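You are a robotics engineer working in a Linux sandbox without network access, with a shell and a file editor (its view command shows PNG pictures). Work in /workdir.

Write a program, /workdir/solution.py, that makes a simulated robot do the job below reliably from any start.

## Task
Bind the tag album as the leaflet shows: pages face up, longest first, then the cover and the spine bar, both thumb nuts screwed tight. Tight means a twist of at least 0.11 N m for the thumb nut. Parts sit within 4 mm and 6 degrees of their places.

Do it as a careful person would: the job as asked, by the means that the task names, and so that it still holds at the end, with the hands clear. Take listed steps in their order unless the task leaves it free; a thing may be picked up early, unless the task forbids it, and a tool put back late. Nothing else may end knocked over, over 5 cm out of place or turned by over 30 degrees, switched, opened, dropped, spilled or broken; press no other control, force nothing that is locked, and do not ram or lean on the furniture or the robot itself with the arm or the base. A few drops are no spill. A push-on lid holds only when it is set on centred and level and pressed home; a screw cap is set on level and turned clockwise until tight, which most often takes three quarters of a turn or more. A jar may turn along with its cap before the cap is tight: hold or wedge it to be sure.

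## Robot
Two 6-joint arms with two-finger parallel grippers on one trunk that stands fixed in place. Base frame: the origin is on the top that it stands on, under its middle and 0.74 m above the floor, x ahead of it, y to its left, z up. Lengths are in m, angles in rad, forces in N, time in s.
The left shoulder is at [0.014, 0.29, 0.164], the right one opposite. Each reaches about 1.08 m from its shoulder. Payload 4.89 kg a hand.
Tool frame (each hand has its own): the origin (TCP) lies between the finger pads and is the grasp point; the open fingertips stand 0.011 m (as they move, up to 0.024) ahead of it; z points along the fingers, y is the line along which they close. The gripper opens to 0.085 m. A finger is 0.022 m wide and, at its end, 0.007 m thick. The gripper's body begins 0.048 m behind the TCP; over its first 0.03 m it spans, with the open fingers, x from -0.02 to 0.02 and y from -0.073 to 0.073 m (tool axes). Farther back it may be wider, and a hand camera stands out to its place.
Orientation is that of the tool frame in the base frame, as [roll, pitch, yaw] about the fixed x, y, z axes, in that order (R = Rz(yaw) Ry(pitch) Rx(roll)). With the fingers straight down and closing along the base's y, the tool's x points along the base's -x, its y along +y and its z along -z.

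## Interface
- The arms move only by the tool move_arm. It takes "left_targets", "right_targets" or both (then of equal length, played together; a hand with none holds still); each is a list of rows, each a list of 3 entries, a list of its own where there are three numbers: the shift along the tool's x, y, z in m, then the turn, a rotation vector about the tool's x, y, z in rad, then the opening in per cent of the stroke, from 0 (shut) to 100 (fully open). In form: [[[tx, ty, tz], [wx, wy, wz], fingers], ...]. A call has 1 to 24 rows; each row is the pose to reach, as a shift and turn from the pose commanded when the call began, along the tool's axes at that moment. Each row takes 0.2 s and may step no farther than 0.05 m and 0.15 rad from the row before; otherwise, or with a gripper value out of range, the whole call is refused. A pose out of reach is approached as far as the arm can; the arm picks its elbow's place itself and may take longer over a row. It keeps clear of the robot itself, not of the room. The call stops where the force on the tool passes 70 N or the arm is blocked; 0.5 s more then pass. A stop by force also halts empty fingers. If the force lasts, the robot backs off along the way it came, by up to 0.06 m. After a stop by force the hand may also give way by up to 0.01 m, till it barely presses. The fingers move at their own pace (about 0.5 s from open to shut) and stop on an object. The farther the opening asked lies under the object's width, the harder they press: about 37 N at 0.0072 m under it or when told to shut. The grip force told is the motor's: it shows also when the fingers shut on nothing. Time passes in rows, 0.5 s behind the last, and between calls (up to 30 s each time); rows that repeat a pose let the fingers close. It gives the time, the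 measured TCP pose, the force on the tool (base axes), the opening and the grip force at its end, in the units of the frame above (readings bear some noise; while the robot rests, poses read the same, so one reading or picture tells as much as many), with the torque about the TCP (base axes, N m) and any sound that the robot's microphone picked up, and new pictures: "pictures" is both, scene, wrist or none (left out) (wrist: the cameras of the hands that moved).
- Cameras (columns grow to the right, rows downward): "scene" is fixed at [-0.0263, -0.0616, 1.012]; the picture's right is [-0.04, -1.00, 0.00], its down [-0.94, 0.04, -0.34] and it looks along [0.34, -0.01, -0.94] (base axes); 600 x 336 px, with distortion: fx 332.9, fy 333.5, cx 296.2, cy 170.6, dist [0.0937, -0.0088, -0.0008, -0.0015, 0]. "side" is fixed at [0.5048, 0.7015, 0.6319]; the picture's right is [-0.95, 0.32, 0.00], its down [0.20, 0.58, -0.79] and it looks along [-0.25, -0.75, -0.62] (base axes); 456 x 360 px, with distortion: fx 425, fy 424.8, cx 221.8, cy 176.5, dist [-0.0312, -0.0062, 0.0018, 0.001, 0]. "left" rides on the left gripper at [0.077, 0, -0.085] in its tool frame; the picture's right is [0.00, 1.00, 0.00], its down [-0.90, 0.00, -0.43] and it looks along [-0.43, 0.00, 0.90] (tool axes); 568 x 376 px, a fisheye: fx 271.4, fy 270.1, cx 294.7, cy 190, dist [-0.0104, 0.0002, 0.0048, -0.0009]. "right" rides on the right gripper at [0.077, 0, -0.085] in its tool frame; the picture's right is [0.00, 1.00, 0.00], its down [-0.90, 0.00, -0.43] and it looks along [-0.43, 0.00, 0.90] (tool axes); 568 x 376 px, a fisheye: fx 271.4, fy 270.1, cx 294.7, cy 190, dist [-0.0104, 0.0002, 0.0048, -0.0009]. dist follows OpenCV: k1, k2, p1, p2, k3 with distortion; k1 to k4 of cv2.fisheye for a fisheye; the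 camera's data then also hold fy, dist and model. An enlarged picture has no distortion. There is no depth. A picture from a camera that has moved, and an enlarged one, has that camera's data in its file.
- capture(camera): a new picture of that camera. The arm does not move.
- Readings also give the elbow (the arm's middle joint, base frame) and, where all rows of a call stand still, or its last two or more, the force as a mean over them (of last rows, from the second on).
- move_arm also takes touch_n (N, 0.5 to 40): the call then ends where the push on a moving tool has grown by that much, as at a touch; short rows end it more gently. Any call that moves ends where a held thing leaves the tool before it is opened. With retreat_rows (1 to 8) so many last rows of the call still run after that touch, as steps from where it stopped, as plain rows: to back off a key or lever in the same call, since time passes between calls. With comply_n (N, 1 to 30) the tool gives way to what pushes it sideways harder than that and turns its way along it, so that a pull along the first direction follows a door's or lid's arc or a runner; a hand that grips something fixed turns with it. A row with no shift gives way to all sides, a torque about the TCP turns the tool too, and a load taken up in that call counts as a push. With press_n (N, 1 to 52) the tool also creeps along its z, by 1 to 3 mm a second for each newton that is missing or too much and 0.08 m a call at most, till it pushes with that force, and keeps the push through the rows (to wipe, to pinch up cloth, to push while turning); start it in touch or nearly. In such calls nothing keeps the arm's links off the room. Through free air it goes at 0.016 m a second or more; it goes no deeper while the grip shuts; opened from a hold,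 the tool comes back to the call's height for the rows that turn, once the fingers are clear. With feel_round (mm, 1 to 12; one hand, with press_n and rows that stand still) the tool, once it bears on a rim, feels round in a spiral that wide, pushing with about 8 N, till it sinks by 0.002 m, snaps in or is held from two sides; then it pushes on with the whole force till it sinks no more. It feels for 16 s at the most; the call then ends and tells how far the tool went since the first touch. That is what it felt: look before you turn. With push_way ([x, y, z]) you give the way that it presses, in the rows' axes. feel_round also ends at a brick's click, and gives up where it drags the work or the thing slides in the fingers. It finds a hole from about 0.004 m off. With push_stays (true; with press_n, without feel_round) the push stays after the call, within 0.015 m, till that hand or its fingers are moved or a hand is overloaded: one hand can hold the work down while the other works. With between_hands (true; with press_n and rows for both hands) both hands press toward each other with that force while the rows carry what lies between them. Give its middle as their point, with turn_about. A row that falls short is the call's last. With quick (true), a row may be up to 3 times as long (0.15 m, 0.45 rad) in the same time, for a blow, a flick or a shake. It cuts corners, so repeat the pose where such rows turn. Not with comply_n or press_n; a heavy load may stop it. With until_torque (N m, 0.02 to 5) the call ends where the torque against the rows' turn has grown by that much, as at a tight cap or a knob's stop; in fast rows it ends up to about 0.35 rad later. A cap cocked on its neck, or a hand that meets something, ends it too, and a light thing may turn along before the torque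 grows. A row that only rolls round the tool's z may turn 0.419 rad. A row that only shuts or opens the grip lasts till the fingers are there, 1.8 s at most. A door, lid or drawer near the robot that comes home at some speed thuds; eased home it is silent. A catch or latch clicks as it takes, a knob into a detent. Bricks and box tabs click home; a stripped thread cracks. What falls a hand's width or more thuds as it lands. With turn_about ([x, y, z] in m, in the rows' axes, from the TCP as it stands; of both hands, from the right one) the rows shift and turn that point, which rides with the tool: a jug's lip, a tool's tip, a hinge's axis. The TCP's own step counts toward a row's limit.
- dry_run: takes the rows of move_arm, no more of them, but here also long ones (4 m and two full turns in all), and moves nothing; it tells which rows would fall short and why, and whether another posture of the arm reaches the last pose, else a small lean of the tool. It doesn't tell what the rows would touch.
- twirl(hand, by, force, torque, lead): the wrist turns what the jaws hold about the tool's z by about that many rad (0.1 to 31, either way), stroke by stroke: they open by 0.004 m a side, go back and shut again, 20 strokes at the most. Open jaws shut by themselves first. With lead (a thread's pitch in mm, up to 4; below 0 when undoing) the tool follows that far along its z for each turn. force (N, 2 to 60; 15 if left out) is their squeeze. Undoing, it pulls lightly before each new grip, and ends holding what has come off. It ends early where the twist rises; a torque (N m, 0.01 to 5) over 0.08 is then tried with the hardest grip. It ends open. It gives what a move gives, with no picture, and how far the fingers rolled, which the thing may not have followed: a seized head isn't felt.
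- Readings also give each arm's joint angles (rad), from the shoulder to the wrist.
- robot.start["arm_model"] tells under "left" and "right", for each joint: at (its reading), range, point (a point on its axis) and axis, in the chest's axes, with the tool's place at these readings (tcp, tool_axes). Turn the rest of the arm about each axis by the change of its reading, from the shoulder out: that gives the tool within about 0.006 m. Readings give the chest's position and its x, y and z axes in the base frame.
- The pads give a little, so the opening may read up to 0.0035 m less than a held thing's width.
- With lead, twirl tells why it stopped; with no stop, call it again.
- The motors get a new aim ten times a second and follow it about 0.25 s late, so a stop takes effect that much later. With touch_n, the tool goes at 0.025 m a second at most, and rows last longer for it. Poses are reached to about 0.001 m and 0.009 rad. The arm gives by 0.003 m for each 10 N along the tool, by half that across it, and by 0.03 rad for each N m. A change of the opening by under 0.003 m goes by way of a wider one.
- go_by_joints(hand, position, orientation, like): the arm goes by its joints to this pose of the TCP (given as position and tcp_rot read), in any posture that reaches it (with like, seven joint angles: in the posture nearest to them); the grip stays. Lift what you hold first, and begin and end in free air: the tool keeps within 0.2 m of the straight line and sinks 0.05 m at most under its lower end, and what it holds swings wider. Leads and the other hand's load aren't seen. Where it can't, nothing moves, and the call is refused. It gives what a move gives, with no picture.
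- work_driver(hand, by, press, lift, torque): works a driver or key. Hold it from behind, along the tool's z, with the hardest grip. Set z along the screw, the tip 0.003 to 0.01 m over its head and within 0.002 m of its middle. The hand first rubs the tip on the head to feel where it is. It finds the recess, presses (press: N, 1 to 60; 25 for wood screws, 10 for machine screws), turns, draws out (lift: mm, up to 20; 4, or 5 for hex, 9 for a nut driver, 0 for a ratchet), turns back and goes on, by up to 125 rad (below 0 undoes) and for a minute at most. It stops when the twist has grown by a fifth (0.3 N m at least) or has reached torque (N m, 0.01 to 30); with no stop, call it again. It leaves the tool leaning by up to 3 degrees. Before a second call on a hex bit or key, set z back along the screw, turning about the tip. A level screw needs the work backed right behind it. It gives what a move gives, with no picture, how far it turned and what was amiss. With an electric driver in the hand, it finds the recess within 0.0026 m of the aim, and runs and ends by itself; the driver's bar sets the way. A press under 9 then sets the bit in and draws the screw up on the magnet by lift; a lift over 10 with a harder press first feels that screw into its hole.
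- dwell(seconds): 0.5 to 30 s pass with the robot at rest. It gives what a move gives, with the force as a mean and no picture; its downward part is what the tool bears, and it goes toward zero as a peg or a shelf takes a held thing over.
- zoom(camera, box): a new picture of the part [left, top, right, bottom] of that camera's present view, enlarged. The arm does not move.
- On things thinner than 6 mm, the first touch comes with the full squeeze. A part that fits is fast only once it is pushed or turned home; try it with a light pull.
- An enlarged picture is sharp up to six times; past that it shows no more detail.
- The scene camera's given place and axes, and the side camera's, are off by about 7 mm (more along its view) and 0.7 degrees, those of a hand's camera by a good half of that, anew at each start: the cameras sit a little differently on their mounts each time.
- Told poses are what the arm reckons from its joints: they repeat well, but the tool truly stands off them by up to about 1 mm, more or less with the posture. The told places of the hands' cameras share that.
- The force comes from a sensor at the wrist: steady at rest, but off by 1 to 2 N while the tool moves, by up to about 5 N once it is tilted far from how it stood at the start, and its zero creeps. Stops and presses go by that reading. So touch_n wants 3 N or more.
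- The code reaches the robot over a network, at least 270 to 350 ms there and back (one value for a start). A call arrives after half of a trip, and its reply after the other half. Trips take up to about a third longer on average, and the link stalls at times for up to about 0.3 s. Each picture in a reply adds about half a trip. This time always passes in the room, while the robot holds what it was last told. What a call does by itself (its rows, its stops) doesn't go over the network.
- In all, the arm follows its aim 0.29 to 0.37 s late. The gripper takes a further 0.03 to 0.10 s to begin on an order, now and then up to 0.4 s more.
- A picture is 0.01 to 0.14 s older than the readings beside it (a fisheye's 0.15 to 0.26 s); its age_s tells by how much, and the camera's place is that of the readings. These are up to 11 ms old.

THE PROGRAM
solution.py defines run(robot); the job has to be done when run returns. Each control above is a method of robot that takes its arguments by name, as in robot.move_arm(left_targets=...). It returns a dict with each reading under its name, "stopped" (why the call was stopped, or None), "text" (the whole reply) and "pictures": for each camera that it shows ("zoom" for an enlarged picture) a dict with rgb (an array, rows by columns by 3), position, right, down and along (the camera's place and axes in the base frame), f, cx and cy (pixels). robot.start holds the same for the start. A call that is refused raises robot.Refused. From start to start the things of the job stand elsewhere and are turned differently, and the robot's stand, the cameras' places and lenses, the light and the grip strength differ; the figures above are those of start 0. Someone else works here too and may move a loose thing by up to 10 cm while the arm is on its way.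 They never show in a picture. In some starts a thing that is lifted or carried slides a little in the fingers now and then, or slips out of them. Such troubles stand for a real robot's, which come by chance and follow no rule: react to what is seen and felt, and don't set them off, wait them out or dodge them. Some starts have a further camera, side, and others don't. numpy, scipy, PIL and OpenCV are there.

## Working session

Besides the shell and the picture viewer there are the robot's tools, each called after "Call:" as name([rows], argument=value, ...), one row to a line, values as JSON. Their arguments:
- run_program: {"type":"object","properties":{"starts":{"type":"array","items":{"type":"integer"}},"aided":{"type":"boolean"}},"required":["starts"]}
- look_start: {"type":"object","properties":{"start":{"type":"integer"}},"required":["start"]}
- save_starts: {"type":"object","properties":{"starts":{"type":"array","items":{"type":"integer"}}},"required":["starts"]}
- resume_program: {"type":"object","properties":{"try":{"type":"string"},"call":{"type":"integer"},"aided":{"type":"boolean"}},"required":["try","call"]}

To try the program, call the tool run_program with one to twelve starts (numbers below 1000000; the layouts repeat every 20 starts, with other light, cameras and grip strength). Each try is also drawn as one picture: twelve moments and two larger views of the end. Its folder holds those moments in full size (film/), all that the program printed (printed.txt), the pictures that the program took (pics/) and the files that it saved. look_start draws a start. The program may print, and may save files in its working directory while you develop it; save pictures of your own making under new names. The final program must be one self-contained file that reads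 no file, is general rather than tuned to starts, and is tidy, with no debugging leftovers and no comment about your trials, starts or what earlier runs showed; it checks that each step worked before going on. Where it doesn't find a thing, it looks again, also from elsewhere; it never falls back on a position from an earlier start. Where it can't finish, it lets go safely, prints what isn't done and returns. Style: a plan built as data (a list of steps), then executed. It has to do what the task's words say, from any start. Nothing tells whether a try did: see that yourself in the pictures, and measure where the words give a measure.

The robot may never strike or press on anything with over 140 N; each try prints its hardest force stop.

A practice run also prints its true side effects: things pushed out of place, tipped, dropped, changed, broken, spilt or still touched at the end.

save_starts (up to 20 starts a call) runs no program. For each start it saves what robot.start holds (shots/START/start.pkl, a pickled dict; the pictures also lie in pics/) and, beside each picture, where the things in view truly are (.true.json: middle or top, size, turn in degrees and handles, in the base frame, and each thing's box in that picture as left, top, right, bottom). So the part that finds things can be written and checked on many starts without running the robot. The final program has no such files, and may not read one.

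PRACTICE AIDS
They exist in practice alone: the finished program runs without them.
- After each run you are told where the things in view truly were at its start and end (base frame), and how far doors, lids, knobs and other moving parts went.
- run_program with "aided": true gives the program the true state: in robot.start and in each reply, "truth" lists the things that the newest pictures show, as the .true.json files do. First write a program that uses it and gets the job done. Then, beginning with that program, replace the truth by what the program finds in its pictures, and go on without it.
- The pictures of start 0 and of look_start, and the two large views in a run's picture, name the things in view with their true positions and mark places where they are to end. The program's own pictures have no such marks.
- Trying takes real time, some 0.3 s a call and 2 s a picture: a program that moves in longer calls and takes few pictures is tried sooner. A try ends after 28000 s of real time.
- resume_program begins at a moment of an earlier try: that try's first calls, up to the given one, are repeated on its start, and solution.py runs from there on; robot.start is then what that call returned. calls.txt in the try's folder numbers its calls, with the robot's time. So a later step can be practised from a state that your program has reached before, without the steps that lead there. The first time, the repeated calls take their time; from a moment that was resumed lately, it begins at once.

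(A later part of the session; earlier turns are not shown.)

```bash
cd /workdir && cat build.sh && wc -l dev/*.py && cat dev/p1_geometry.py dev/p2a_fit.py
```

```text
#!/bin/bash
# build.sh [extra files]: joins the parts into solution.py
cd /workdir; cat dev/p1_geometry.py dev/p2a_fit.py dev/p2b_parts.py dev/p3_hand.py dev/p4_bench.py dev/p5_job.py "$@" > solution.py
python3 -c "import solution" && wc -l solution.py
   59 dev/base.py
   20 dev/cam.py
  100 dev/collect.py
   75 dev/debug.py
   15 dev/lab.py
   11 dev/logs.py
   16 dev/mont.py
  225 dev/p1_geometry.py
  108 dev/p2a_fit.py
  228 dev/p2b_parts.py
  188 dev/p3_hand.py
  257 dev/p4_bench.py
  400 dev/p5_job.py
 1702 total
"""Binds the tag album: the pages longest first, the cover, the spine bar and two thumb nuts.

One hand does the work while the other waits high above it. The working hand's camera is first
calibrated on a page. Every part is then measured by fitting a model of its edges to enlarged
pictures: where it lies, again in the fingers, and once more where it has been put.
"""
from dataclasses import dataclass
from functools import cached_property

import cv2
import numpy as np
from scipy.optimize import least_squares
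from scipy.spatial.transform import Rotation

MM = 0.001
UP = np.array([0.0, 0.0, 1.0])


# ---------------------------------------------------------------- geometry

def unit(vector):
    return vector / np.linalg.norm(vector, axis=-1, keepdims=True)


def turn(rotvec):
    return Rotation.from_rotvec(rotvec).as_matrix()


def rotvec(matrix):
    return Rotation.from_matrix(matrix).as_rotvec()


def swing(start, end):
    """The shortest rotation that takes one unit vector to another."""
    axis = np.cross(start, end)
    size = np.linalg.norm(axis)
    if size < 1e-9:
        return np.eye(3) if start @ end > 0 else turn([np.pi, 0, 0])
    return turn(axis / size * np.arctan2(size, start @ end))


def way(heading):
    return np.array([np.cos(heading), np.sin(heading), 0.0])


def heading_of(vector):
    return float(np.arctan2(vector[1], vector[0]))


def fingers_down(heading, lean=0.0):
    """Tool axes with the fingers down and the camera's side toward the heading, raised by the lean."""
    x = way(heading)
    return np.column_stack([x, np.cross(-UP, x), -UP]) @ turn([0, lean, 0])


@dataclass
class Pose:
    p: np.ndarray
    R: np.ndarray

    def __matmul__(self, other):
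        return Pose(self.at(other.p), self.R @ other.R)

    def at(self, points):
        return np.asarray(points, float) @ self.R.T + self.p

    def inverse(self):
        return Pose(-self.R.T @ self.p, self.R.T)

    def shifted(self, shift):
        return Pose(self.p + shift, self.R)

    def at_height(self, z):
        return Pose(np.array([self.p[0], self.p[1], z]), self.R)

    def backed_off(self, distance):
        return self.shifted(-distance * self.R[:, 2])

    def nudged(self, change):
        """Shifted and turned along its own axes by a six-vector."""
        return self @ Pose(np.asarray(change[:3], float), turn(change[3:]))

    @property
    def tilt(self):
        return float(np.arccos(np.clip(self.R[2, 2], -1, 1)))

    @property
    def heading(self):
        return heading_of(self.R[:, 0])


def level(position, heading):
    return Pose(np.array(position, float), turn(UP * heading))


ORIGIN = level([0, 0, 0], 0)
TURNED_ROUND = level([0, 0, 0], np.pi)


def between(start, end, step):
    """Poses along the straight line from start to end, no more than a row's step apart."""
    span = start.inverse() @ end
    change = np.r_[span.p, rotvec(span.R)]
    count = int(max(np.linalg.norm(change[:3]) / step, np.linalg.norm(change[3:]) / 0.141)) + 1
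    return [start.nudged(change * share) for share in np.linspace(0, 1, count + 1)[1:]]


def tip_depth(opening):
    """How far the fingertips stand ahead of the TCP at this opening."""
    return float(np.sqrt(0.0572 ** 2 - (opening / 2 - 0.0053) ** 2) - 0.033)


# ---------------------------------------------------------------- pictures

def tint(rgb):
    """A colour without its brightness."""
    grey = np.mean(rgb, axis=-1, keepdims=True)
    return (rgb - grey) / (grey + 20)


def convex_patches(channel, levels, least_area):
    """The hulls of all nearly convex patches that stand above any of the levels."""
    for threshold in levels:
        contours, _ = cv2.findContours((channel > threshold).astype(np.uint8), cv2.RETR_CCOMP, cv2.CHAIN_APPROX_SIMPLE)
        for contour in contours:
            area = -cv2.contourArea(contour, oriented=True)
            if area > least_area:
                hull = cv2.convexHull(contour)
                if len(hull) >= 4 and area > 0.7 * cv2.contourArea(hull):
                    yield hull


class View:
    """A hand camera's picture; `error` is how the camera truly sits against its told pose."""

    def __init__(self, picture, error, tool, opening):
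        self.data, self.tool, self.opening = picture, tool, opening
        self.rgb = picture["rgb"]
        axes = np.column_stack([picture[key] for key in ("right", "down", "along")])
        self.told = Pose(np.array(picture["position"], float), turn(rotvec(axes)))
        self.camera = self.told @ error
        self.focal = np.array([picture["f"], picture.get("fy", picture["f"])])
        self.middle = np.array([picture["cx"], picture["cy"]])

    def project(self, points, camera=None):
        local = (camera or self.camera).inverse().at(points)
        flat = local[..., :2]
        if self.data.get("model") == "fisheye":
            radius = np.linalg.norm(flat, axis=-1, keepdims=True) + 1e-12
            angle = np.arctan2(radius, local[..., 2:])
            bend = 1 + sum(k * angle ** (2 * n + 2) for n, k in enumerate(self.data["dist"]))
            flat = flat / radius * angle * bend
        else:
            flat = flat / np.maximum(local[..., 2:], 1e-3)
        return flat * self.focal + self.middle

    def rays(self, pixels):
        """Lines of sight through pixels of an enlarged picture."""
        flat = (pixels - self.middle) / self.focal
        return unit(np.concatenate([flat, np.ones_like(flat[..., :1])], axis=-1)) @ self.camera.R.T

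    def on_plane(self, ray, z):
        return self.camera.p + ray * (z - self.camera.p[2]) / ray[2]

    def holds(self, pixels):
        return np.all((pixels >= 2) & (pixels < np.array(self.rgb.shape[1::-1]) - 3), axis=-1)

    def shows(self, points):
        """Which points lie within the picture and not behind a finger."""
        back = self.tool.inverse()
        eye = back.at(self.camera.p)
        sight = back.at(points) - eye
        enters, leaves = ((eye[0] - x) / np.maximum(-sight[..., 0], 1e-6) for x in (0.012, -0.012))
        past_tips = (tip_depth(self.opening) - eye[2]) / np.maximum(sight[..., 2], 1e-6)
        last = np.minimum(np.minimum(leaves, past_tips), 1)
        hidden = (last > enters) & (np.abs(eye[1] + last * sight[..., 1]) > self.opening / 2 + MM)
        return self.holds(self.project(points)) & ~hidden

    def sample(self, image, points):
        """An image's values where a grid of points shows."""
        return cv2.remap(image, self.project(points).astype(np.float32), None, cv2.INTER_LINEAR)

    @cached_property
    def smooth(self):
        return cv2.GaussianBlur(self.rgb.astype(np.float32), (0, 0), 1.0)

    @cached_property
    def slopes(self):
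        """Colour gradients along the columns and the rows, against the brightness around."""
        grey = self.smooth.mean(axis=2, keepdims=True)
        image = (2 * self.smooth - grey) / (cv2.GaussianBlur(grey, (0, 0), 15)[..., None] + 20)
        return [cv2.Sobel(image, -1, dx, 1 - dx, scale=1 / 8) for dx in (1, 0)]

    @cached_property
    def faint(self):
        """The edge strength that hardly stands out from the grain."""
        return 0.015 + 3 * float(np.median(np.linalg.norm(self.slopes[0], axis=-1)))

    @cached_property
    def quads(self):
        """The corners of all four-sided patches of some colour or brightness."""
        logs = np.log(self.smooth + 12)
        red, green, blue = np.moveaxis(logs, -1, 0)
        found = {}
        for channel in (logs.min(axis=2) / 2, logs.max(axis=2) / 1.5, red - green, green - blue, red - blue):
            for signed in (channel, -channel):
                for hull in convex_patches(signed, np.arange(signed.min(), signed.max(), 0.05), 400):
                    quad = cv2.approxPolyN(hull, 4).reshape(-1, 2).astype(np.float32)
                    if cv2.contourArea(hull) > 0.93 * cv2.contourArea(quad) and self.holds(quad).all():
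                        found[np.round(np.sort(quad, axis=0) / 3).tobytes()] = quad.astype(float)
        return list(found.values())

    @cached_property
    def brass(self):
        """The golden patches, each as its line of sight and the angles that it spans."""
        red, green, blue = np.moveaxis(np.log(self.smooth + 6), -1, 0)
        found = {}
        for hull in convex_patches((green - blue) * (red > green), np.arange(0.3, 1.3, 0.07), 12):
            rays = self.rays(hull[:, 0])
            axes = swing(UP, unit(rays.mean(axis=0)))
            local = rays @ axes
            middle, size, _ = cv2.minAreaRect((local[:, :2] / local[:, 2:]).astype(np.float32))
            key = np.round(np.array(cv2.boundingRect(hull)) / 2).tobytes()
            found[key] = (axes @ unit(np.r_[middle, 1]), min(size), max(size))
        return list(found.values())


# ---------------------------------------------------------------- edge models and their fit

def circle(radius, z, y=0.0, sides=24):
    angles = np.arange(sides) * 2 * np.pi / sides
    return np.column_stack([radius * np.cos(angles), y + radius * np.sin(angles), np.full(sides, z)])


def rectangle(low, high, width, z):
    return np.array([[high, -width / 2, z], [high, width / 2, z], [low, width / 2, z], [low, -width / 2, z]])


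def segments(starts, spans, one_face, other_face):
    """Edge samples as rows of (point, tangent, normal of one face, normal of the other)."""
    samples = []
    for start, span, one, other in zip(*np.broadcast_arrays(starts, spans, one_face, other_face)):
        count = int(np.linalg.norm(span) / (1.5 * MM)) + 1
        samples += [[start + span * (k + 0.5) / count, unit(span), one, other] for k in range(count)]
    return np.array(samples)


def drawn(ring, face=UP):
    """A closed line that shows whenever its face does."""
    return segments(ring, np.roll(ring, -1, axis=0) - ring, face, np.zeros(3))


def solid(*rings):
    """The edges of a body given by its sections from the bottom up; clockwise ones make a hole."""
    rings = np.array(rings)
    along, up = np.roll(rings, -1, axis=1) - rings, np.diff(rings, axis=0)
    walls = unit(np.cross(along[:-1], up))
    faces = [-UP, *walls, UP]
    edges = [segments(rings[k], along[k], faces[k], faces[k + 1]) for k in range(len(rings))]
    edges += [segments(rings[k], up[k], walls[k], np.roll(walls[k], 1, axis=0)) for k in range(len(walls))]
    return np.concatenate(edges)


def match_edges(edges, pose, view, reach):
    """Pairs the samples that show with edges about `reach` near in the picture.

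    Gives their points, how far off their edges lie (pixels), the normals, weights and the reach in pixels.
    """
    points = pose.at(edges[:, 0])
    facing = np.einsum("nfk,nk->nf", edges[:, 2:] @ pose.R.T, view.camera.p - points) > 0
    shown = (facing[:, 0] != facing[:, 1]) & view.shows(points)
    if not shown.any():
        return None
    edges, points = edges[shown], points[shown]
    pixels = view.project(points)
    tangents = unit(view.project(points + 0.1 * MM * edges[:, 1] @ pose.R.T) - pixels)
    normals = tangents[:, ::-1] * [1, -1]
    width = np.clip(reach * view.focal[0] / np.mean(view.camera.inverse().at(points)[:, 2]), 1.2, 40)
    offsets = np.arange(-np.ceil(2 * width) - 1, np.ceil(2 * width) + 2)
    probes = (pixels[:, None] + offsets[:, None] * normals[:, None]).astype(np.float32)
    by_x, by_y = (cv2.remap(image, probes, None, cv2.INTER_LINEAR) for image in view.slopes)
    across, along = (np.linalg.norm(by_x * axis[:, :1, None] + by_y * axis[:, 1:, None], axis=-1)
                     for axis in (normals, tangents))
    strength = np.maximum(across - along, 0)
    before, middle, after = strength[:, :-2], strength[:, 1:-1], strength[:, 2:]
    peak = (middle > before) & (middle >= after)
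    places = offsets[1:-1] + peak * 0.5 * (after - before) / np.maximum(2 * middle - before - after, 1e-9)
    worth = peak * middle ** 2 / (middle ** 2 + view.faint ** 2) * np.exp(-0.5 * (places / width) ** 2)
    best = np.arange(len(points)), np.argmax(worth * middle ** 0.25, axis=1)
    return edges[:, 0], places[best], normals, worth[best], width


@dataclass
class Match:
    """A pose with the share of its edges that the pictures bear out, and a score that also counts their number."""
    pose: Pose = None
    support: float = 0.0
    score: float = -np.inf


def judge(edges, views, pose, reach):
    matches = [match_edges(edges, pose, view, reach) for view in views]
    weights = np.concatenate([match[3] for match in matches if match] or [[]])
    if len(weights) < 20:
        return Match()
    return Match(pose, float(weights.mean()), float(np.sum(weights - 0.5)))


def fit(edges, views, guess, reach, slack):
    """Lays the edges on those in the views; `slack` is the guess's doubt along and about its own axes."""
    pose = guess
    for span in np.r_[np.geomspace(reach, 0.3 * MM, 7), 0.3 * MM]:
        off = guess.inverse() @ pose
        rows, values = [np.diag(1 / np.array(slack))], [-np.r_[off.p, rotvec(off.R)] / slack]
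        for view in views:
            match = match_edges(edges, pose, view, span)
            if match:
                points, gaps, normals, weights, width = match
                motions = np.concatenate([np.broadcast_to(np.eye(3), (len(points), 3, 3)),
                                          np.cross(np.eye(3), points[:, None])], axis=1)
                moved = view.project(pose.at(points[:, None] + 1e-5 * motions)) - view.project(pose.at(points))[:, None]
                gain = np.sqrt(weights) / (2 * width)
                rows.append(np.einsum("npk,nk->np", moved / 1e-5, normals) * gain[:, None])
                values.append(gaps * gain)
        pose = pose.nudged(np.linalg.lstsq(np.concatenate(rows), np.concatenate(values), rcond=None)[0])
    return judge(edges, views, pose, 0.3 * MM)


def best_fit(edges, views, guesses, reach, slack, tries=6):
    """Fits the most promising guesses and gives the best outcome."""
    if len(guesses) > tries:
        guesses = sorted(guesses, key=lambda guess: -judge(edges, views, guess, reach / 2).score)[:tries]
    return max([fit(edges, views, guess, reach, slack) for guess in guesses], key=lambda m: m.score, default=Match())
```

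```bash
cd /workdir && cat dev/p2b_parts.py dev/p3_hand.py
```

```text
# ---------------------------------------------------------------- the parts

WIDTH, THICKNESS = 0.056, 0.004       # of the pages, the cover and the bar
POSTS = (-0.018, 0.018)               # to either side of the album's middle line
POST_HEIGHT = 0.040
BACK_LENGTH, LIP = 0.170, 0.012       # LIP: from the holes to the spine end
LABELS = {"page": (-0.0821, -0.0219, 0.0402), "cover": (-0.0801, -0.0199, 0.0302)}     # from, to, width
NUT_RADIUS, NUT_HEIGHT = 0.009, 0.014
LOWEST, HIGHEST = -0.02, 0.10         # where a part at rest may seem to be
FREE = (0.02, 0.02, 0.02, 0.3, 0.3, 0.3)
FLAT = (0.02, 0.02, 0.02, 0.002, 0.002, 0.3)
ROUND = (0.01, 0.01, 0.01, 0.4, 0.4, 0.001)
TURNED_OVER = Pose(-THICKNESS * UP, turn([np.pi, 0, 0]))


def face_points(low, high, z):
    return np.array([[x, y, z] for x in np.linspace(low, high, int((high - low) / 0.005) + 2)
                     for y in np.linspace(-WIDTH / 2, WIDTH / 2, 13)])


@dataclass(eq=False)
class Plate:
    """A page, the cover or the bar. Its origin is on top between the holes; x points to the spine end."""
    kind: str
    length: float
    lip: float = LIP
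    colour: np.ndarray = None
    pose: Pose = None
    home: Pose = None

    def __str__(self):
        return f"the {self.length / MM:.0f} mm page" if self.kind == "page" else f"the {self.kind}"

    def corners(self, z=0.0):
        return rectangle(self.lip - self.length, self.lip, WIDTH, z)

    @property
    def centre(self):
        return np.array([self.lip - self.length / 2, 0, -THICKNESS / 2])

    @property
    def bulk(self):
        return face_points(self.lip - self.length, self.lip, -THICKNESS / 2)

    @property
    def edges(self):
        if self.kind not in LABELS:       # the bar's sides mirror what is near: only its top shows plainly
            return np.concatenate([drawn(self.corners())] + [drawn(circle(0.0033, 0, y)) for y in POSTS])
        body = solid(self.corners(-THICKNESS), self.corners())
        holes = [solid(circle(0.003, -THICKNESS, y)[::-1], circle(0.003, 0, y)[::-1]) for y in POSTS]
        label = drawn(rectangle(*LABELS[self.kind], 0.45 * MM))
        return np.concatenate([body[body[:, 0, 0] > self.lip - self.length + 3 * MM], label, *holes])

    def colour_in(self, view, pose):
        """The tint between the holes and along the margins."""
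        points = [[x, y, 0] for x in np.linspace(-0.018, 0.008, 9) for y in (-0.008, 0, 0.008)]
        points += [[x, y, 0] for x in np.linspace(-0.08, -0.02, 9) for y in (-0.024, 0.024)]
        points = pose.at(points)[None]
        tints = tint(view.sample(view.smooth, points))[view.shows(points)]
        return np.median(tints, axis=0) if len(tints) else np.full(3, np.inf)

    def length_in(self, view, pose):
        """How far it is to the first clear edge behind the label, or None if that does not show."""
        lengths = np.arange(0.097, BACK_LENGTH + 0.02, 0.1 * MM)
        z = -THICKNESS if pose.inverse().at(view.camera.p)[0] < self.lip - self.length else 0
        points = pose.at([[[self.lip - length, y, z] for y in np.linspace(-0.02, 0.02, 11)] for length in lengths])
        strength = np.linalg.norm([np.median(view.sample(slope, points), axis=1) for slope in view.slopes], axis=(0, 2))
        first = int(np.argmax((strength > 2 * view.faint) & (np.gradient(strength) > 0)))
        end = first + int(np.argmax(strength[first:first + 40]))
        return float(lengths[end]) if end and view.shows(points[end]).all() else None


def post_edges(posts, bare):
    """The top stretch of these posts, in the axes of the back: its origin is between their feet."""
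    edges = []
    for y in posts:
        tip = circle(1.5 * MM, POST_HEIGHT, y)
        shaft = solid(circle(2.5 * MM, POST_HEIGHT - bare, y), circle(2.5 * MM, POST_HEIGHT - MM, y), tip)
        edges += [shaft[shaft[:, 0, 2] > POST_HEIGHT - bare + 0.1 * MM], drawn(tip)]
    return np.concatenate(edges)


BACK_CORNERS = rectangle(LIP - BACK_LENGTH, LIP, WIDTH, 0.0)
BACK_EDGES = np.concatenate([drawn(BACK_CORNERS), post_edges(POSTS, POST_HEIGHT)])
NUT_TOP = circle(0.0059, NUT_HEIGHT / 2)
NUT_RINGS = [circle(NUT_RADIUS, -NUT_HEIGHT / 2), circle(NUT_RADIUS, NUT_HEIGHT / 2 - 0.0025), NUT_TOP]
NUT_EDGES = np.concatenate([solid(*NUT_RINGS), drawn(NUT_TOP), drawn(circle(0.003, -NUT_HEIGHT / 2), -UP)])


@dataclass(eq=False)
class Nut:
    """A thumb nut. Its origin is its middle; z points from its hole to its closed top."""
    pose: Pose
    bulk = np.concatenate(NUT_RINGS)


# ---------------------------------------------------------------- finding the parts

def rectangle_poses(view, corners):
    """The poses, face to the camera, in which a rectangle would look like one of the view's quads."""
    poses = []
    middle = corners.mean(axis=0)
    for quad in view.quads:
        flat = (quad - view.middle) / view.focal
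        if cv2.contourArea(flat.astype(np.float32), oriented=True) > 0:
            flat = flat[::-1]
        for first in range(4):
            _, turns, shifts, errors = cv2.solvePnPGeneric(
                corners - middle, np.roll(flat, first, axis=0), np.eye(3), None, flags=cv2.SOLVEPNP_IPPE)
            for spin, shift, error in zip(turns, shifts, errors.ravel()):
                if error * shift[2, 0] < 1.5 * MM:
                    pose = view.camera @ Pose(shift.ravel(), turn(spin.ravel())) @ level(-middle, 0)
                    if LOWEST < pose.at(middle)[2] < HIGHEST:
                        poses.append(pose)
    return poses


def clusters(items, place, distance):
    """Groups the items whose places lie close together."""
    groups = []
    for item in items:
        for group in groups:
            if np.linalg.norm(place(group[0]) - place(item)) < distance:
                group.append(item)
                break
        else:
            groups.append([item])
    return groups


def merged(points, distance):
    return [np.median(group, axis=0) for group in clusters(points, np.array, distance)]


def labelled_plates(view):
    """The pages and the cover that lie face up and show whole, with their lengths and colours."""
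    stubs = {kind: Plate(kind, BACK_LENGTH).edges for kind in LABELS}
    stubs = {kind: edges[edges[:, 0, 0] > -0.085] for kind, edges in stubs.items()}
    guesses = [(kind, pose) for kind, label in LABELS.items()
               for pose in rectangle_poses(view, rectangle(*label, 0)) if pose.tilt < 0.5]
    plates = []
    for group in clusters(guesses, lambda guess: view.project(guess[1].at([-0.051, 0, 0])), 20):
        matches = {kind: best_fit(edges, [view], [pose for own, pose in group if own == kind], 2 * MM, FREE, tries=3)
                   for kind, edges in stubs.items()}
        kind = max(matches, key=lambda name: matches[name].support)
        pose = matches[kind].pose
        if matches[kind].support > 0.78 and view.shows(pose.at(stubs[kind][:, 0])).all():
            plate = Plate(kind, 0.12, pose=pose)
            plate.colour = plate.colour_in(view, pose)
            plate.length = plate.length_in(view, pose)
            if plate.length:
                plates.append(plate)
    return plates


def find_plate(plate, view, guess=None):
    """The plate's pose in a view, at the guess or else anywhere; None if it does not show."""
    edges = plate.edges

    def plausible(pose):
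        if abs(unit(view.camera.p - pose.at(plate.centre)) @ pose.R[:, 2]) < 0.3:
            return False
        return plate.colour is None or np.linalg.norm(plate.colour_in(view, pose) - plate.colour) < 0.25

    outlines = rectangle_poses(view, plate.corners())
    guesses = outlines + [guess] * (guess is not None)
    if plate.kind in LABELS:
        guesses += [pose @ TURNED_OVER for pose in outlines]
        guesses += rectangle_poses(view, rectangle(*LABELS[plate.kind], 0))
    match = best_fit(edges, [view], list(filter(plausible, guesses)), 2 * MM, FREE, tries=10)
    if match.support > 0.72 and view.shows(match.pose.at(edges[:, 0])).mean() > 0.6 and plausible(match.pose):
        return match.pose
    return None


def find_back(views):
    """The bare back's pose, from a pair of brass patches as far apart as its posts; else None."""
    guesses = []
    for view in views:
        spots = merged([view.on_plane(ray, 0.034) for ray, thin, _ in view.brass if thin < 0.05], 4 * MM)
        guesses += [level((one + other) / 2 - UP * POST_HEIGHT / 2, heading_of(np.cross(one - other, UP)))
                    for one in spots for other in spots if abs(np.linalg.norm(one - other) - np.ptp(POSTS)) < 3 * MM]
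    guesses = [guess.nudged([0, 0, 0, 0, 0, spin]) for guess in guesses for spin in (-0.04, 0, 0.04)]
    match = best_fit(BACK_EDGES, views, guesses, 3 * MM, FLAT)
    return match.pose if match.support > 0.45 else None


def nut_spots(view):
    """Where golden patches of a nut's size and shape lie."""
    spots = []
    for ray, thin, long in view.brass:
        distance = 0.019 / np.sqrt(thin * long + 1e-9)
        z = view.camera.p[2] + distance * ray[2]
        if long < 1.6 * thin and LOWEST - 0.2 * distance < z < HIGHEST:
            spots.append(view.on_plane(ray, np.clip(z, NUT_HEIGHT / 2, 0.055)))
    return merged(spots, 0.025)


def fit_nut(views, guesses, reach):
    """The pose of a nut near one of the guesses, or None."""
    match = best_fit(NUT_EDGES, views, guesses, reach, ROUND, tries=len(guesses))
    if match.support < 0.68:
        return None
    red, _, blue = views[-1].sample(views[-1].smooth, match.pose.at(0.7 * Nut.bulk)[None])[0].T
    return match.pose if np.median((blue + 6) / (red + 6)) < 0.5 else None


def find_nut(view, spot):
    """The pose of a nut that stands, leans, lies or is upside down at this spot, or None."""
    axes = [UP, -UP] + [turn(way(heading) * tilt) @ UP for tilt, count in ((0.6, 6), (np.pi / 2, 12), (2.5, 6))
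                        for heading in np.arange(count) * 2 * np.pi / count]
    return fit_nut([view], [Pose(spot, swing(UP, axis)) for axis in axes], 2 * MM)


def camera_error(views, poses, keys):
    """How a camera truly sits, from one still thing's fitted poses in several views; and the misfit."""
    seen = [view.project(pose.at(keys)) for view, pose in zip(views, poses)]

    def misfit(values):
        error, points = ORIGIN.nudged(values[:6]), poses[0].nudged(values[6:]).at(keys)
        gaps = [(view.project(points, view.told @ error) - pixels).ravel() / view.focal[0] * 0.17
                for view, pixels in zip(views, seen)]
        return np.r_[np.concatenate(gaps) / (0.3 * MM), values[:3] / 0.006, values[3:6] / 0.01]

    result = least_squares(misfit, np.zeros(12), x_scale=MM)
    return ORIGIN.nudged(result.x[:6]), 0.3 * MM * float(np.sqrt(np.mean(result.fun[:-6] ** 2)))


# ---------------------------------------------------------------- the arms

STROKE = 0.085
WRIST_OFFSET = 0.133      # the wrist stands this far beside the arm's plane
ROLL_MARGIN = 0.3         # kept off the ends of the last joint's range
TRANSIT = 0.095           # a TCP height at which fingers and load clear the album


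class Trouble(Exception):
    """A step did not work out."""


class Slipped(Trouble):
    """The part left the fingers."""


class Hand:
    """One arm with its gripper and camera. `aim` follows the pose that is commanded."""

    def __init__(self, robot, name, readings):
        self.robot, self.name, self.readings = robot, name, readings
        self.side = 1 if name == "left" else -1
        self.base = np.array(robot.start["arm_model"][name]["point"][0][:2])
        self.aim = self.pose
        self.opening = min(self.width, STROKE)
        self.holding = False
        self.camera_error = ORIGIN
        self.lens = None

    # readings

    def reading(self, key):
        return np.array(self.readings[f"{self.name}_{key}"], float)

    @property
    def pose(self):
        return Pose(self.reading("position"), Rotation.from_euler("xyz", self.reading("tcp_rot")).as_matrix())

    @property
    def width(self):
        return float(self.reading("width"))

    def call(self, control, **arguments):
        try:
            reply = getattr(self.robot, control)(**arguments)
        except self.robot.Refused as refusal:
            raise Trouble(f"{control} was refused: {refusal}") from None
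        self.readings.update(reply)
        return reply

    # paths

    def roll_and_lean(self, pose):
        """Splits the tool's axes into a heading, counted within the wrist's range, and a lean."""
        lean = swing(-UP, pose.R[:, 2])
        out = pose.p[:2] - 0.14 * pose.R[:2, 2] - self.base
        plane = heading_of(out) + self.side * np.arcsin(min(1, WRIST_OFFSET / np.linalg.norm(out)))
        return plane, (heading_of(lean.T @ pose.R[:, 0]) - plane) % (2 * np.pi), rotvec(lean)

    def can_roll_to(self, pose):
        return ROLL_MARGIN < self.roll_and_lean(pose)[1] < 2 * np.pi - ROLL_MARGIN

    def arc(self, start, end, step):
        """Poses round the arm's base from start to end, rolling the way that the wrist can."""
        ends = []
        for pose in (start, end):
            plane, roll, lean = self.roll_and_lean(pose)
            out = pose.p[:2] - self.base
            ends.append(np.r_[np.linalg.norm(out), heading_of(out), pose.p[2], plane + roll, lean])
        span = ends[1] - ends[0]
        length = np.linalg.norm([span[0], span[1] * max(ends[0][0], ends[1][0]), span[2]])
        count = int(max(length / step, (abs(span[3]) + np.linalg.norm(span[4:])) / 0.14)) + 1
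        poses = []
        for share in np.linspace(0, 1, count + 1)[1:]:
            radius, bearing, z, heading, *lean = ends[0] + share * span
            position = np.r_[self.base, z] + radius * way(bearing)
            poses.append(Pose(position, turn(lean) @ fingers_down(heading)))
        return poses

    def rows(self, poses):
        back = self.aim.inverse()
        fingers = float(np.clip(100 * self.opening / STROKE, 0, 100))
        return [[rel.p.tolist(), rotvec(rel.R).tolist(), fingers] for rel in (back @ pose for pose in poses)]

    def reaches(self, *stations):
        """Whether the arm can go up to the transit height and then through these poses."""
        if not all(self.can_roll_to(pose) for pose in stations):
            return False
        start = self.aim.at_height(max(self.aim.p[2], TRANSIT))
        path = self.arc(start, stations[0], 0.04)
        path = [start] + path[::-(len(path) // 12 + 1)][::-1] + list(stations[1:])
        reply = self.robot.dry_run(**{f"{self.name}_targets": self.rows(path)})
        return "fall short" not in reply["text"]

    # motion

    def play(self, poses, **options):
        """Runs through the poses and tells why the arm stopped early, if it did."""
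        for first in range(0, len(poses), 24):
            batch = poses[first:first + 24]
            went = np.linalg.norm(batch[-1].p - self.aim.p) > 2 * MM
            targets = {f"{self.name}_targets": self.rows(batch)}
            stopped = self.call("move_arm", **targets, pictures="none", **options)["stopped"]
            off = batch[-1].inverse() @ self.pose
            if stopped or np.linalg.norm(off.p) > 2.5 * MM:
                self.aim = self.pose
            else:
                self.aim = batch[-1].nudged(0.25 * went * np.r_[off.p, rotvec(off.R)])
            if self.holding and self.width < self.holding - 2.5 * MM:
                self.holding = False
                raise Slipped("the part slipped out of the fingers")
            if stopped:
                return stopped
        return None

    def line(self, end, step=0.03, rest=0, **options):
        poses = between(self.aim, end, step)
        return self.play(poses + poses[-1:] * rest, **options)

    def arrived(self, end, stopped):
        if stopped or np.linalg.norm(self.pose.p - end.p) > 4 * MM:
            raise Trouble(f"the {self.name} hand did not get to {end.p.round(3)}: {stopped or 'out of reach'}")

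    def move(self, end, **options):
        self.arrived(end, self.line(end, **options))

    def rise(self, z=TRANSIT):
        if self.pose.p[2] < z - 2 * MM:
            self.move(self.aim.at_height(z))

    def travel(self, end):
        """Goes up, over and down to a pose, and comes to rest there."""
        if np.linalg.norm((end.p - self.aim.p)[:2]) > 0.02 or np.linalg.norm(rotvec(self.aim.R.T @ end.R)) > 0.2:
            self.rise()
            over = end.at_height(max(end.p[2], TRANSIT))
        else:
            over = end
        path = self.arc(self.aim, over, 0.03 if self.holding else 0.04)
        self.arrived(over, self.play(path + path[-1:]))
        if over.p[2] > end.p[2]:
            self.move(end, rest=1)

    def set_fingers(self, opening):
        self.opening = opening
        self.play([self.aim] * 3)

    def stand_by(self):
        """Goes to a place over its own side of the bench."""
        self.travel(Pose(np.array([0.36, 0.2 * self.side, 0.3]), fingers_down(np.pi)))

    def park(self):
        """Goes up so high that the other arm can work beneath it."""
        self.stand_by()
        self.travel(Pose(np.array([0.45, 0.2 * self.side, 0.55]), fingers_down(np.pi)))

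    def twirl(self, angle, torque, pitch):
        """Screws in what is between the fingers and tells whether the twist rose."""
        reply = self.call("twirl", hand=self.name, by=angle, force=15, torque=torque, lead=pitch / MM)
        self.aim, self.opening = self.pose, self.width
        return bool(reply["stopped"])

    def twist(self):
        """The torque about the vertical, as a mean of a few readings."""
        return float(np.mean([self.call("dwell", seconds=0.5)[f"{self.name}_torque"][2] for _ in range(3)]))

    # camera

    def snapshot(self):
        reply = self.call("capture", camera=self.name)
        view = View(reply["pictures"][self.name], self.camera_error, self.pose, self.width)
        self.lens = self.lens or (view, self.pose.inverse() @ view.told)
        return view

    def look(self, points, margin):
        """An enlarged picture of these points and of a margin round them."""
        if not self.lens:
            self.snapshot()
        whole, mount = self.lens
        corners = np.array([[x, y, 0] for x in (-margin, margin) for y in (-margin, margin)])
        region = (np.reshape(points, (-1, 1, 3)) + corners).reshape(-1, 3)
        pixels = whole.project(region, self.pose @ mount @ self.camera_error)
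        size = np.array(whole.rgb.shape[1::-1])
        low = np.clip(pixels.min(axis=0), 0, size - 40)
        high = np.clip(pixels.max(axis=0), low + 40, size)
        reply = self.call("zoom", camera=self.name, box=[int(v) for v in np.r_[low, high]])
        return View(reply["pictures"]["zoom"], self.camera_error, self.pose, self.width)
```

```bash
cd /workdir && cat dev/p4_bench.py
```

```text
# ---------------------------------------------------------------- looking, gripping and carrying

SWEEPS = [[(0.32, y, 0.20) for y in (-0.20, -0.03, 0.14, 0.31)],      # where the TCP stands for a search
          [(0.28, y, 0.23) for y in (0.36, 0.22, 0.08, -0.06)] + [(0.40, y, 0.22) for y in (0.05, -0.12, -0.30)]]
LEAST_LEAN, MOST_LEAN = -0.43, 0.70     # beyond these the camera or the wrist comes too near the bench
CARRY_FLOOR = 0.032                     # a load passes over the loose parts at this height
HOVER = 0.004                           # and waits this far over the posts


def hand_boxes(opening):
    """The hand as boxes in tool axes: x from, x to, |y| from, |y| to and the z of the front."""
    half = opening / 2
    return [(-0.012, 0.012, half - MM, half + 0.009, tip_depth(opening) - 0.004),
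            (-0.020, 0.020, half, half + 0.030, -0.015),
            (-0.040, 0.040, 0, 0.073, -0.045),
            (0.040, 0.110, 0, 0.035, -0.055)]


class Bench:
    """What is known of the things on the bench, and the means to look at them and move them."""

    def __init__(self, robot):
        readings = dict(robot.start)
        self.hand, self.other = (Hand(robot, name, readings) for name in ("right", "left"))
        self.back = None
        self.plates = []          # in the order in which they are bound
        self.stacked = 0
        self.nuts = []            # loose ones, where they were last seen
        self.capped = set()       # the posts that bear a nut
        self.far_limit = 0.56     # the leaflet stands behind the parts
        self.load = self.held = None

    # room

    def obstacles(self, but=None):
        """Points on all that the hand must not run into."""
        points = [[[self.far_limit + 0.5 * z, y, z] for y in np.arange(-0.5, 0.5, 0.02) for z in np.arange(0, 0.2, 0.02)]]
        if self.back:
            heights = np.arange(0, POST_HEIGHT + 0.006, 0.004)
            points += [self.back.at(face_points(LIP - BACK_LENGTH, LIP, 0))]
            points += [self.back.at(circle(NUT_RADIUS if y in self.capped else 0.003, z, y, 8))
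                       for y in POSTS for z in heights]
        points += [thing.pose.at(thing.bulk) for thing in self.plates + self.nuts if thing is not but]
        return np.concatenate(points)

    def choose(self, options, opening, but=None, skip=0):
        """Of (cost, poses) options, the poses of the cheapest that is clear and in reach, or None."""
        points = self.obstacles(but)

        def cost(option):
            x, y, z = option[1][-1].inverse().at(points).T
            return option[0] + 10 * any(np.any((x > x0) & (x < x1) & (abs(y) > y0) & (abs(y) < y1) & (z < front))
                                        for x0, x1, y0, y1, front in hand_boxes(opening))

        ranked = [poses for _, poses in sorted(options, key=cost) if self.hand.can_roll_to(poses[-1])]
        return next((poses for poses in (ranked[skip:] + ranked[:skip])[:60] if self.hand.reaches(*poses)), None)

    def roll_cost(self, pose):
        """Grows with the wrist's roll between this pose and the one over the album."""
        there = self.hand.roll_and_lean(self.over_album() if self.back else self.hand.aim)[1]
        return 0.05 * abs(self.hand.roll_and_lean(pose)[1] - there)

    def over_album(self):
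        return Pose(self.back.at([-0.055, 0, 0]), fingers_down(self.back.heading)).at_height(TRANSIT)

    # looking

    def view_of(self, points, margin, heading, z=TRANSIT):
        """Goes over these points, with the camera as near that heading as may be, and looks."""
        middle = np.mean(points, axis=0)
        self.hand.opening = STROKE
        options = [(abs(spin) + 30 * aside, [Pose(middle - aside * way(heading + spin), fingers_down(heading + spin)).at_height(z)])
                   for aside in (0, 0.05, 0.1) for spin in np.arange(-5, 7) * np.pi / 6]
        poses = self.choose(options, STROKE)
        if not poses:
            raise Trouble(f"there is no view of {middle.round(2)}")
        self.hand.travel(poses[0])
        return self.hand.look(points, margin)

    def sweep(self, stations):
        """Views that together cover the bench."""
        self.hand.opening = STROKE
        for x, y, z in stations:
            pose = Pose(np.array([x, y, z]), fingers_down(np.pi / 2))
            if self.hand.reaches(pose):
                self.hand.travel(pose)
                yield self.hand.look([[x - 0.29, y - 0.1, 0.01], [x + 0.22, y + 0.16, 0.01]], 0)

    def views_round(self, point):
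        """Ever wider views: first round a point, then of the whole bench, then from other places."""
        yield self.view_of([point], 0.14, np.pi / 2, z=0.17)
        for stations in SWEEPS:
            yield from self.sweep(stations)

    def calibrate(self, plate):
        """Finds how the working hand's camera truly sits, by looking at one label from all round."""
        hand, label = self.hand, rectangle(*LABELS[plate.kind], 0.45 * MM)
        edges = plate.edges[plate.edges[:, 0, 0] < -0.012]
        middle = plate.pose.at(label.mean(axis=0))
        plane = hand.roll_and_lean(Pose(middle, fingers_down(0)))[0]
        views, poses = [], []
        for roll, height, lean in ((0.9, 0.13, 0), (0.9, 0.075, 0), (0.9, 0.08, 0.4), (2.5, 0.075, 0),
                                   (4.1, 0.075, 0), (4.1, 0.08, 0.4)):
            hand.travel(Pose(middle + height * UP, fingers_down(plane + roll, lean)))
            view = hand.look(plate.pose.at(label), 0.03)
            guesses = [pose for pose in rectangle_poses(view, label) if pose.R[:, 0] @ plate.pose.R[:, 0] > 0.9]
            match = best_fit(edges, [view], guesses, 2 * MM, FREE)
            if match.support > 0.7:
                views.append(view)
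                poses.append(match.pose)
        error, misfit = camera_error(views, poses, label) if len(views) >= 5 else (None, np.inf)
        if misfit > 0.5 * MM:
            raise Trouble("the views of the label do not agree")
        hand.camera_error = error

    def locate_plate(self, plate):
        """Measures a plate from close by, after a search if it is not where it was."""
        for _ in range(3):
            expected = plate.pose.at(plate.centre)
            heading = plate.pose.heading
            if plate.kind == "bar":
                heading = min((heading, heading + np.pi), key=lambda h: self.roll_cost(Pose(expected, fingers_down(h))))
            view = self.view_of(plate.pose.at(plate.corners()), 0.025, heading)
            pose = find_plate(plate, view, plate.pose)
            if pose and np.linalg.norm(pose.at(plate.centre) - expected) < 0.04:
                plate.pose = pose
                return
            pose = pose or next(filter(None, (find_plate(plate, view) for view in self.views_round(expected))), None)
            if not pose:
                break
            plate.pose = pose
        raise Trouble(f"{plate} is not to be found")

    def is_loose(self, point):
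        """Whether a nut there would be on the bench and not on a post."""
        x, y, _ = self.back.inverse().at(point)
        return point[0] < self.far_limit and min(np.hypot(x, y - post) for post in POSTS) > 0.004

    def nut_near(self, point):
        """Looks closely for a loose nut round a point; gives its pose and the view, or None."""
        view = self.view_of([point], 0.06, self.back.heading)
        for spot in sorted(filter(self.is_loose, nut_spots(view)), key=lambda s: np.linalg.norm(s - point))[:3]:
            view = self.hand.look([spot], 0.018)
            pose = find_nut(view, spot)
            if pose and self.is_loose(pose.p):
                return pose, view
        return None

    def locate_nut(self):
        """Finds a loose nut and puts it first in the list; gives the view that shows it."""
        def spots():
            if self.nuts:
                last = self.nuts.pop(0).pose.p
                yield last
                yield from nut_spots(self.view_of([last], 0.14, np.pi / 2, z=0.17))
            for stations in SWEEPS:
                seen = [spot for view in self.sweep(stations) for spot in nut_spots(view) if self.is_loose(spot)]
                seen = sorted(clusters(seen, np.array, 0.025), key=len, reverse=True)
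                self.nuts = [Nut(level(np.median(group, axis=0), 0)) for group in seen]
                while self.nuts:
                    yield self.nuts.pop(0).pose.p

        for spot in filter(self.is_loose, spots()):
            found = self.nut_near(spot)
            if found:
                self.nuts = [Nut(found[0])] + [nut for nut in self.nuts if np.linalg.norm(nut.pose.p - found[0].p) > 0.03]
                return found[1]
        raise Trouble("no loose nut is to be found")

    def view_album(self):
        """Looks at the spine end and follows the posts, for the back has some play in its brackets."""
        self.hand.opening = max(self.hand.opening, 0.065)
        self.hand.travel(self.over_album())
        view = self.hand.look(self.back.at([[0, 0, POST_HEIGHT], [-0.085, 0, THICKNESS * self.stacked]]), 0.035)
        bare = [y for y in POSTS if y not in self.capped]
        if bare:
            guesses = [self.back @ level([x * MM, y * MM, 0], 0) for x in (-1.5, 0, 1.5) for y in (-1.5, 0, 1.5)]
            slack = (0.005, 0.005, 0.0001, 0.001, 0.001, 0.03 if len(bare) > 1 else 0.001)
            match = best_fit(post_edges(bare, 0.007), [view], guesses, 0.8 * MM, slack, tries=9)
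            if match.support > 0.6:
                self.back = level(match.pose.p, match.pose.heading)
        return view

    # handling

    def grip(self, thing, grasp, width):
        """Feels its way down to the grasp, shuts the fingers and checks that they hold that width."""
        hand = self.hand
        hand.opening = width + 0.010
        hand.move(grasp.backed_off(0.02), step=0.015)
        if hand.line(grasp, step=0.004, touch_n=4):
            if (grasp.inverse() @ hand.pose).p[2] < -4.5 * MM:
                raise Trouble("something is in the fingers' way")
            hand.line(hand.aim.backed_off(MM))
        hand.set_fingers(width - 0.0065)
        if abs(hand.width - width) > 0.0035:
            raise Trouble("the fingers have not caught the part")
        hand.holding = hand.width
        self.load, self.held = thing, hand.pose.inverse() @ thing.pose

    def let_go(self):
        hand = self.hand
        self.load.pose = hand.pose @ self.held
        self.load, hand.holding = None, False
        hand.set_fingers(min(hand.width + 0.010, STROKE))

    def carry(self, *stations):
        """Takes the load through these places, low over the bench and higher only near the album."""
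        hand = self.hand
        tips = [[x, y * (hand.width / 2 + 0.008), tip_depth(hand.width)] for x in (-0.011, 0.011) for y in (-1, 1)]
        bulk = np.concatenate([self.held.at(self.load.bulk), tips])
        top = self.back.p[2] + POST_HEIGHT + (0.012 if self.capped else 0.005)

        def at_safe_height(pose):
            points = pose.at(bulk)
            x, y, _ = self.back.inverse().at(points).T
            gap = np.hypot(np.maximum(abs(x - LIP + BACK_LENGTH / 2) - BACK_LENGTH / 2, 0), np.maximum(abs(y) - WIDTH / 2, 0))
            floor = np.interp(gap.min(), [0.025, 0.065], [top, CARRY_FLOOR])
            return pose.shifted((floor - points[:, 2].min()) * UP)

        start = hand.aim.at_height(max(hand.aim.p[2] + 0.015, at_safe_height(hand.aim).p[2]))
        hand.move(start, step=0.015)
        path = [start]
        for station in stations:
            path += [at_safe_height(pose) for pose in hand.arc(path[-1], station.at_height(path[-1].p[2]), 0.025)]
        rows = [pose for one, other in zip(path, path[1:]) for pose in between(one, other, 0.03)]
        hand.arrived(path[-1], hand.play(rows + rows[-1:]))

    def set_down(self, tool):
        """Carries the load over a place, lowers it there until it touches and lets go."""
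        self.carry(tool)
        self.hand.line(tool.shifted(-0.012 * UP), step=0.004, touch_n=3)
        self.let_go()
        self.hand.move(self.hand.aim.backed_off(0.03))

    def put_back(self):
        """Lays the plate in hand on the supports that it came from."""
        plate, face = self.load, self.held
        if face.R[2, 2] > 0:
            face = face @ TURNED_OVER
        options = []
        for spin in (ORIGIN, level(2 * plate.centre * [1, 0, 0], np.pi)):
            tool = plate.home @ spin @ face.inverse()
            for pose in (tool, Pose(tool.p, fingers_down(tool.heading))):
                if pose.tilt > np.pi - 0.45:
                    options.append((len(options), [pose.at_height(TRANSIT), pose]))
        poses = self.choose(options, STROKE, but=plate)
        if not poses:
            raise Trouble(f"the place of {plate} is out of reach")
        self.set_down(poses[-1])

    def change_hands(self):
        self.hand.park()
        self.hand, self.other = self.other, self.hand
        self.hand.stand_by()
```

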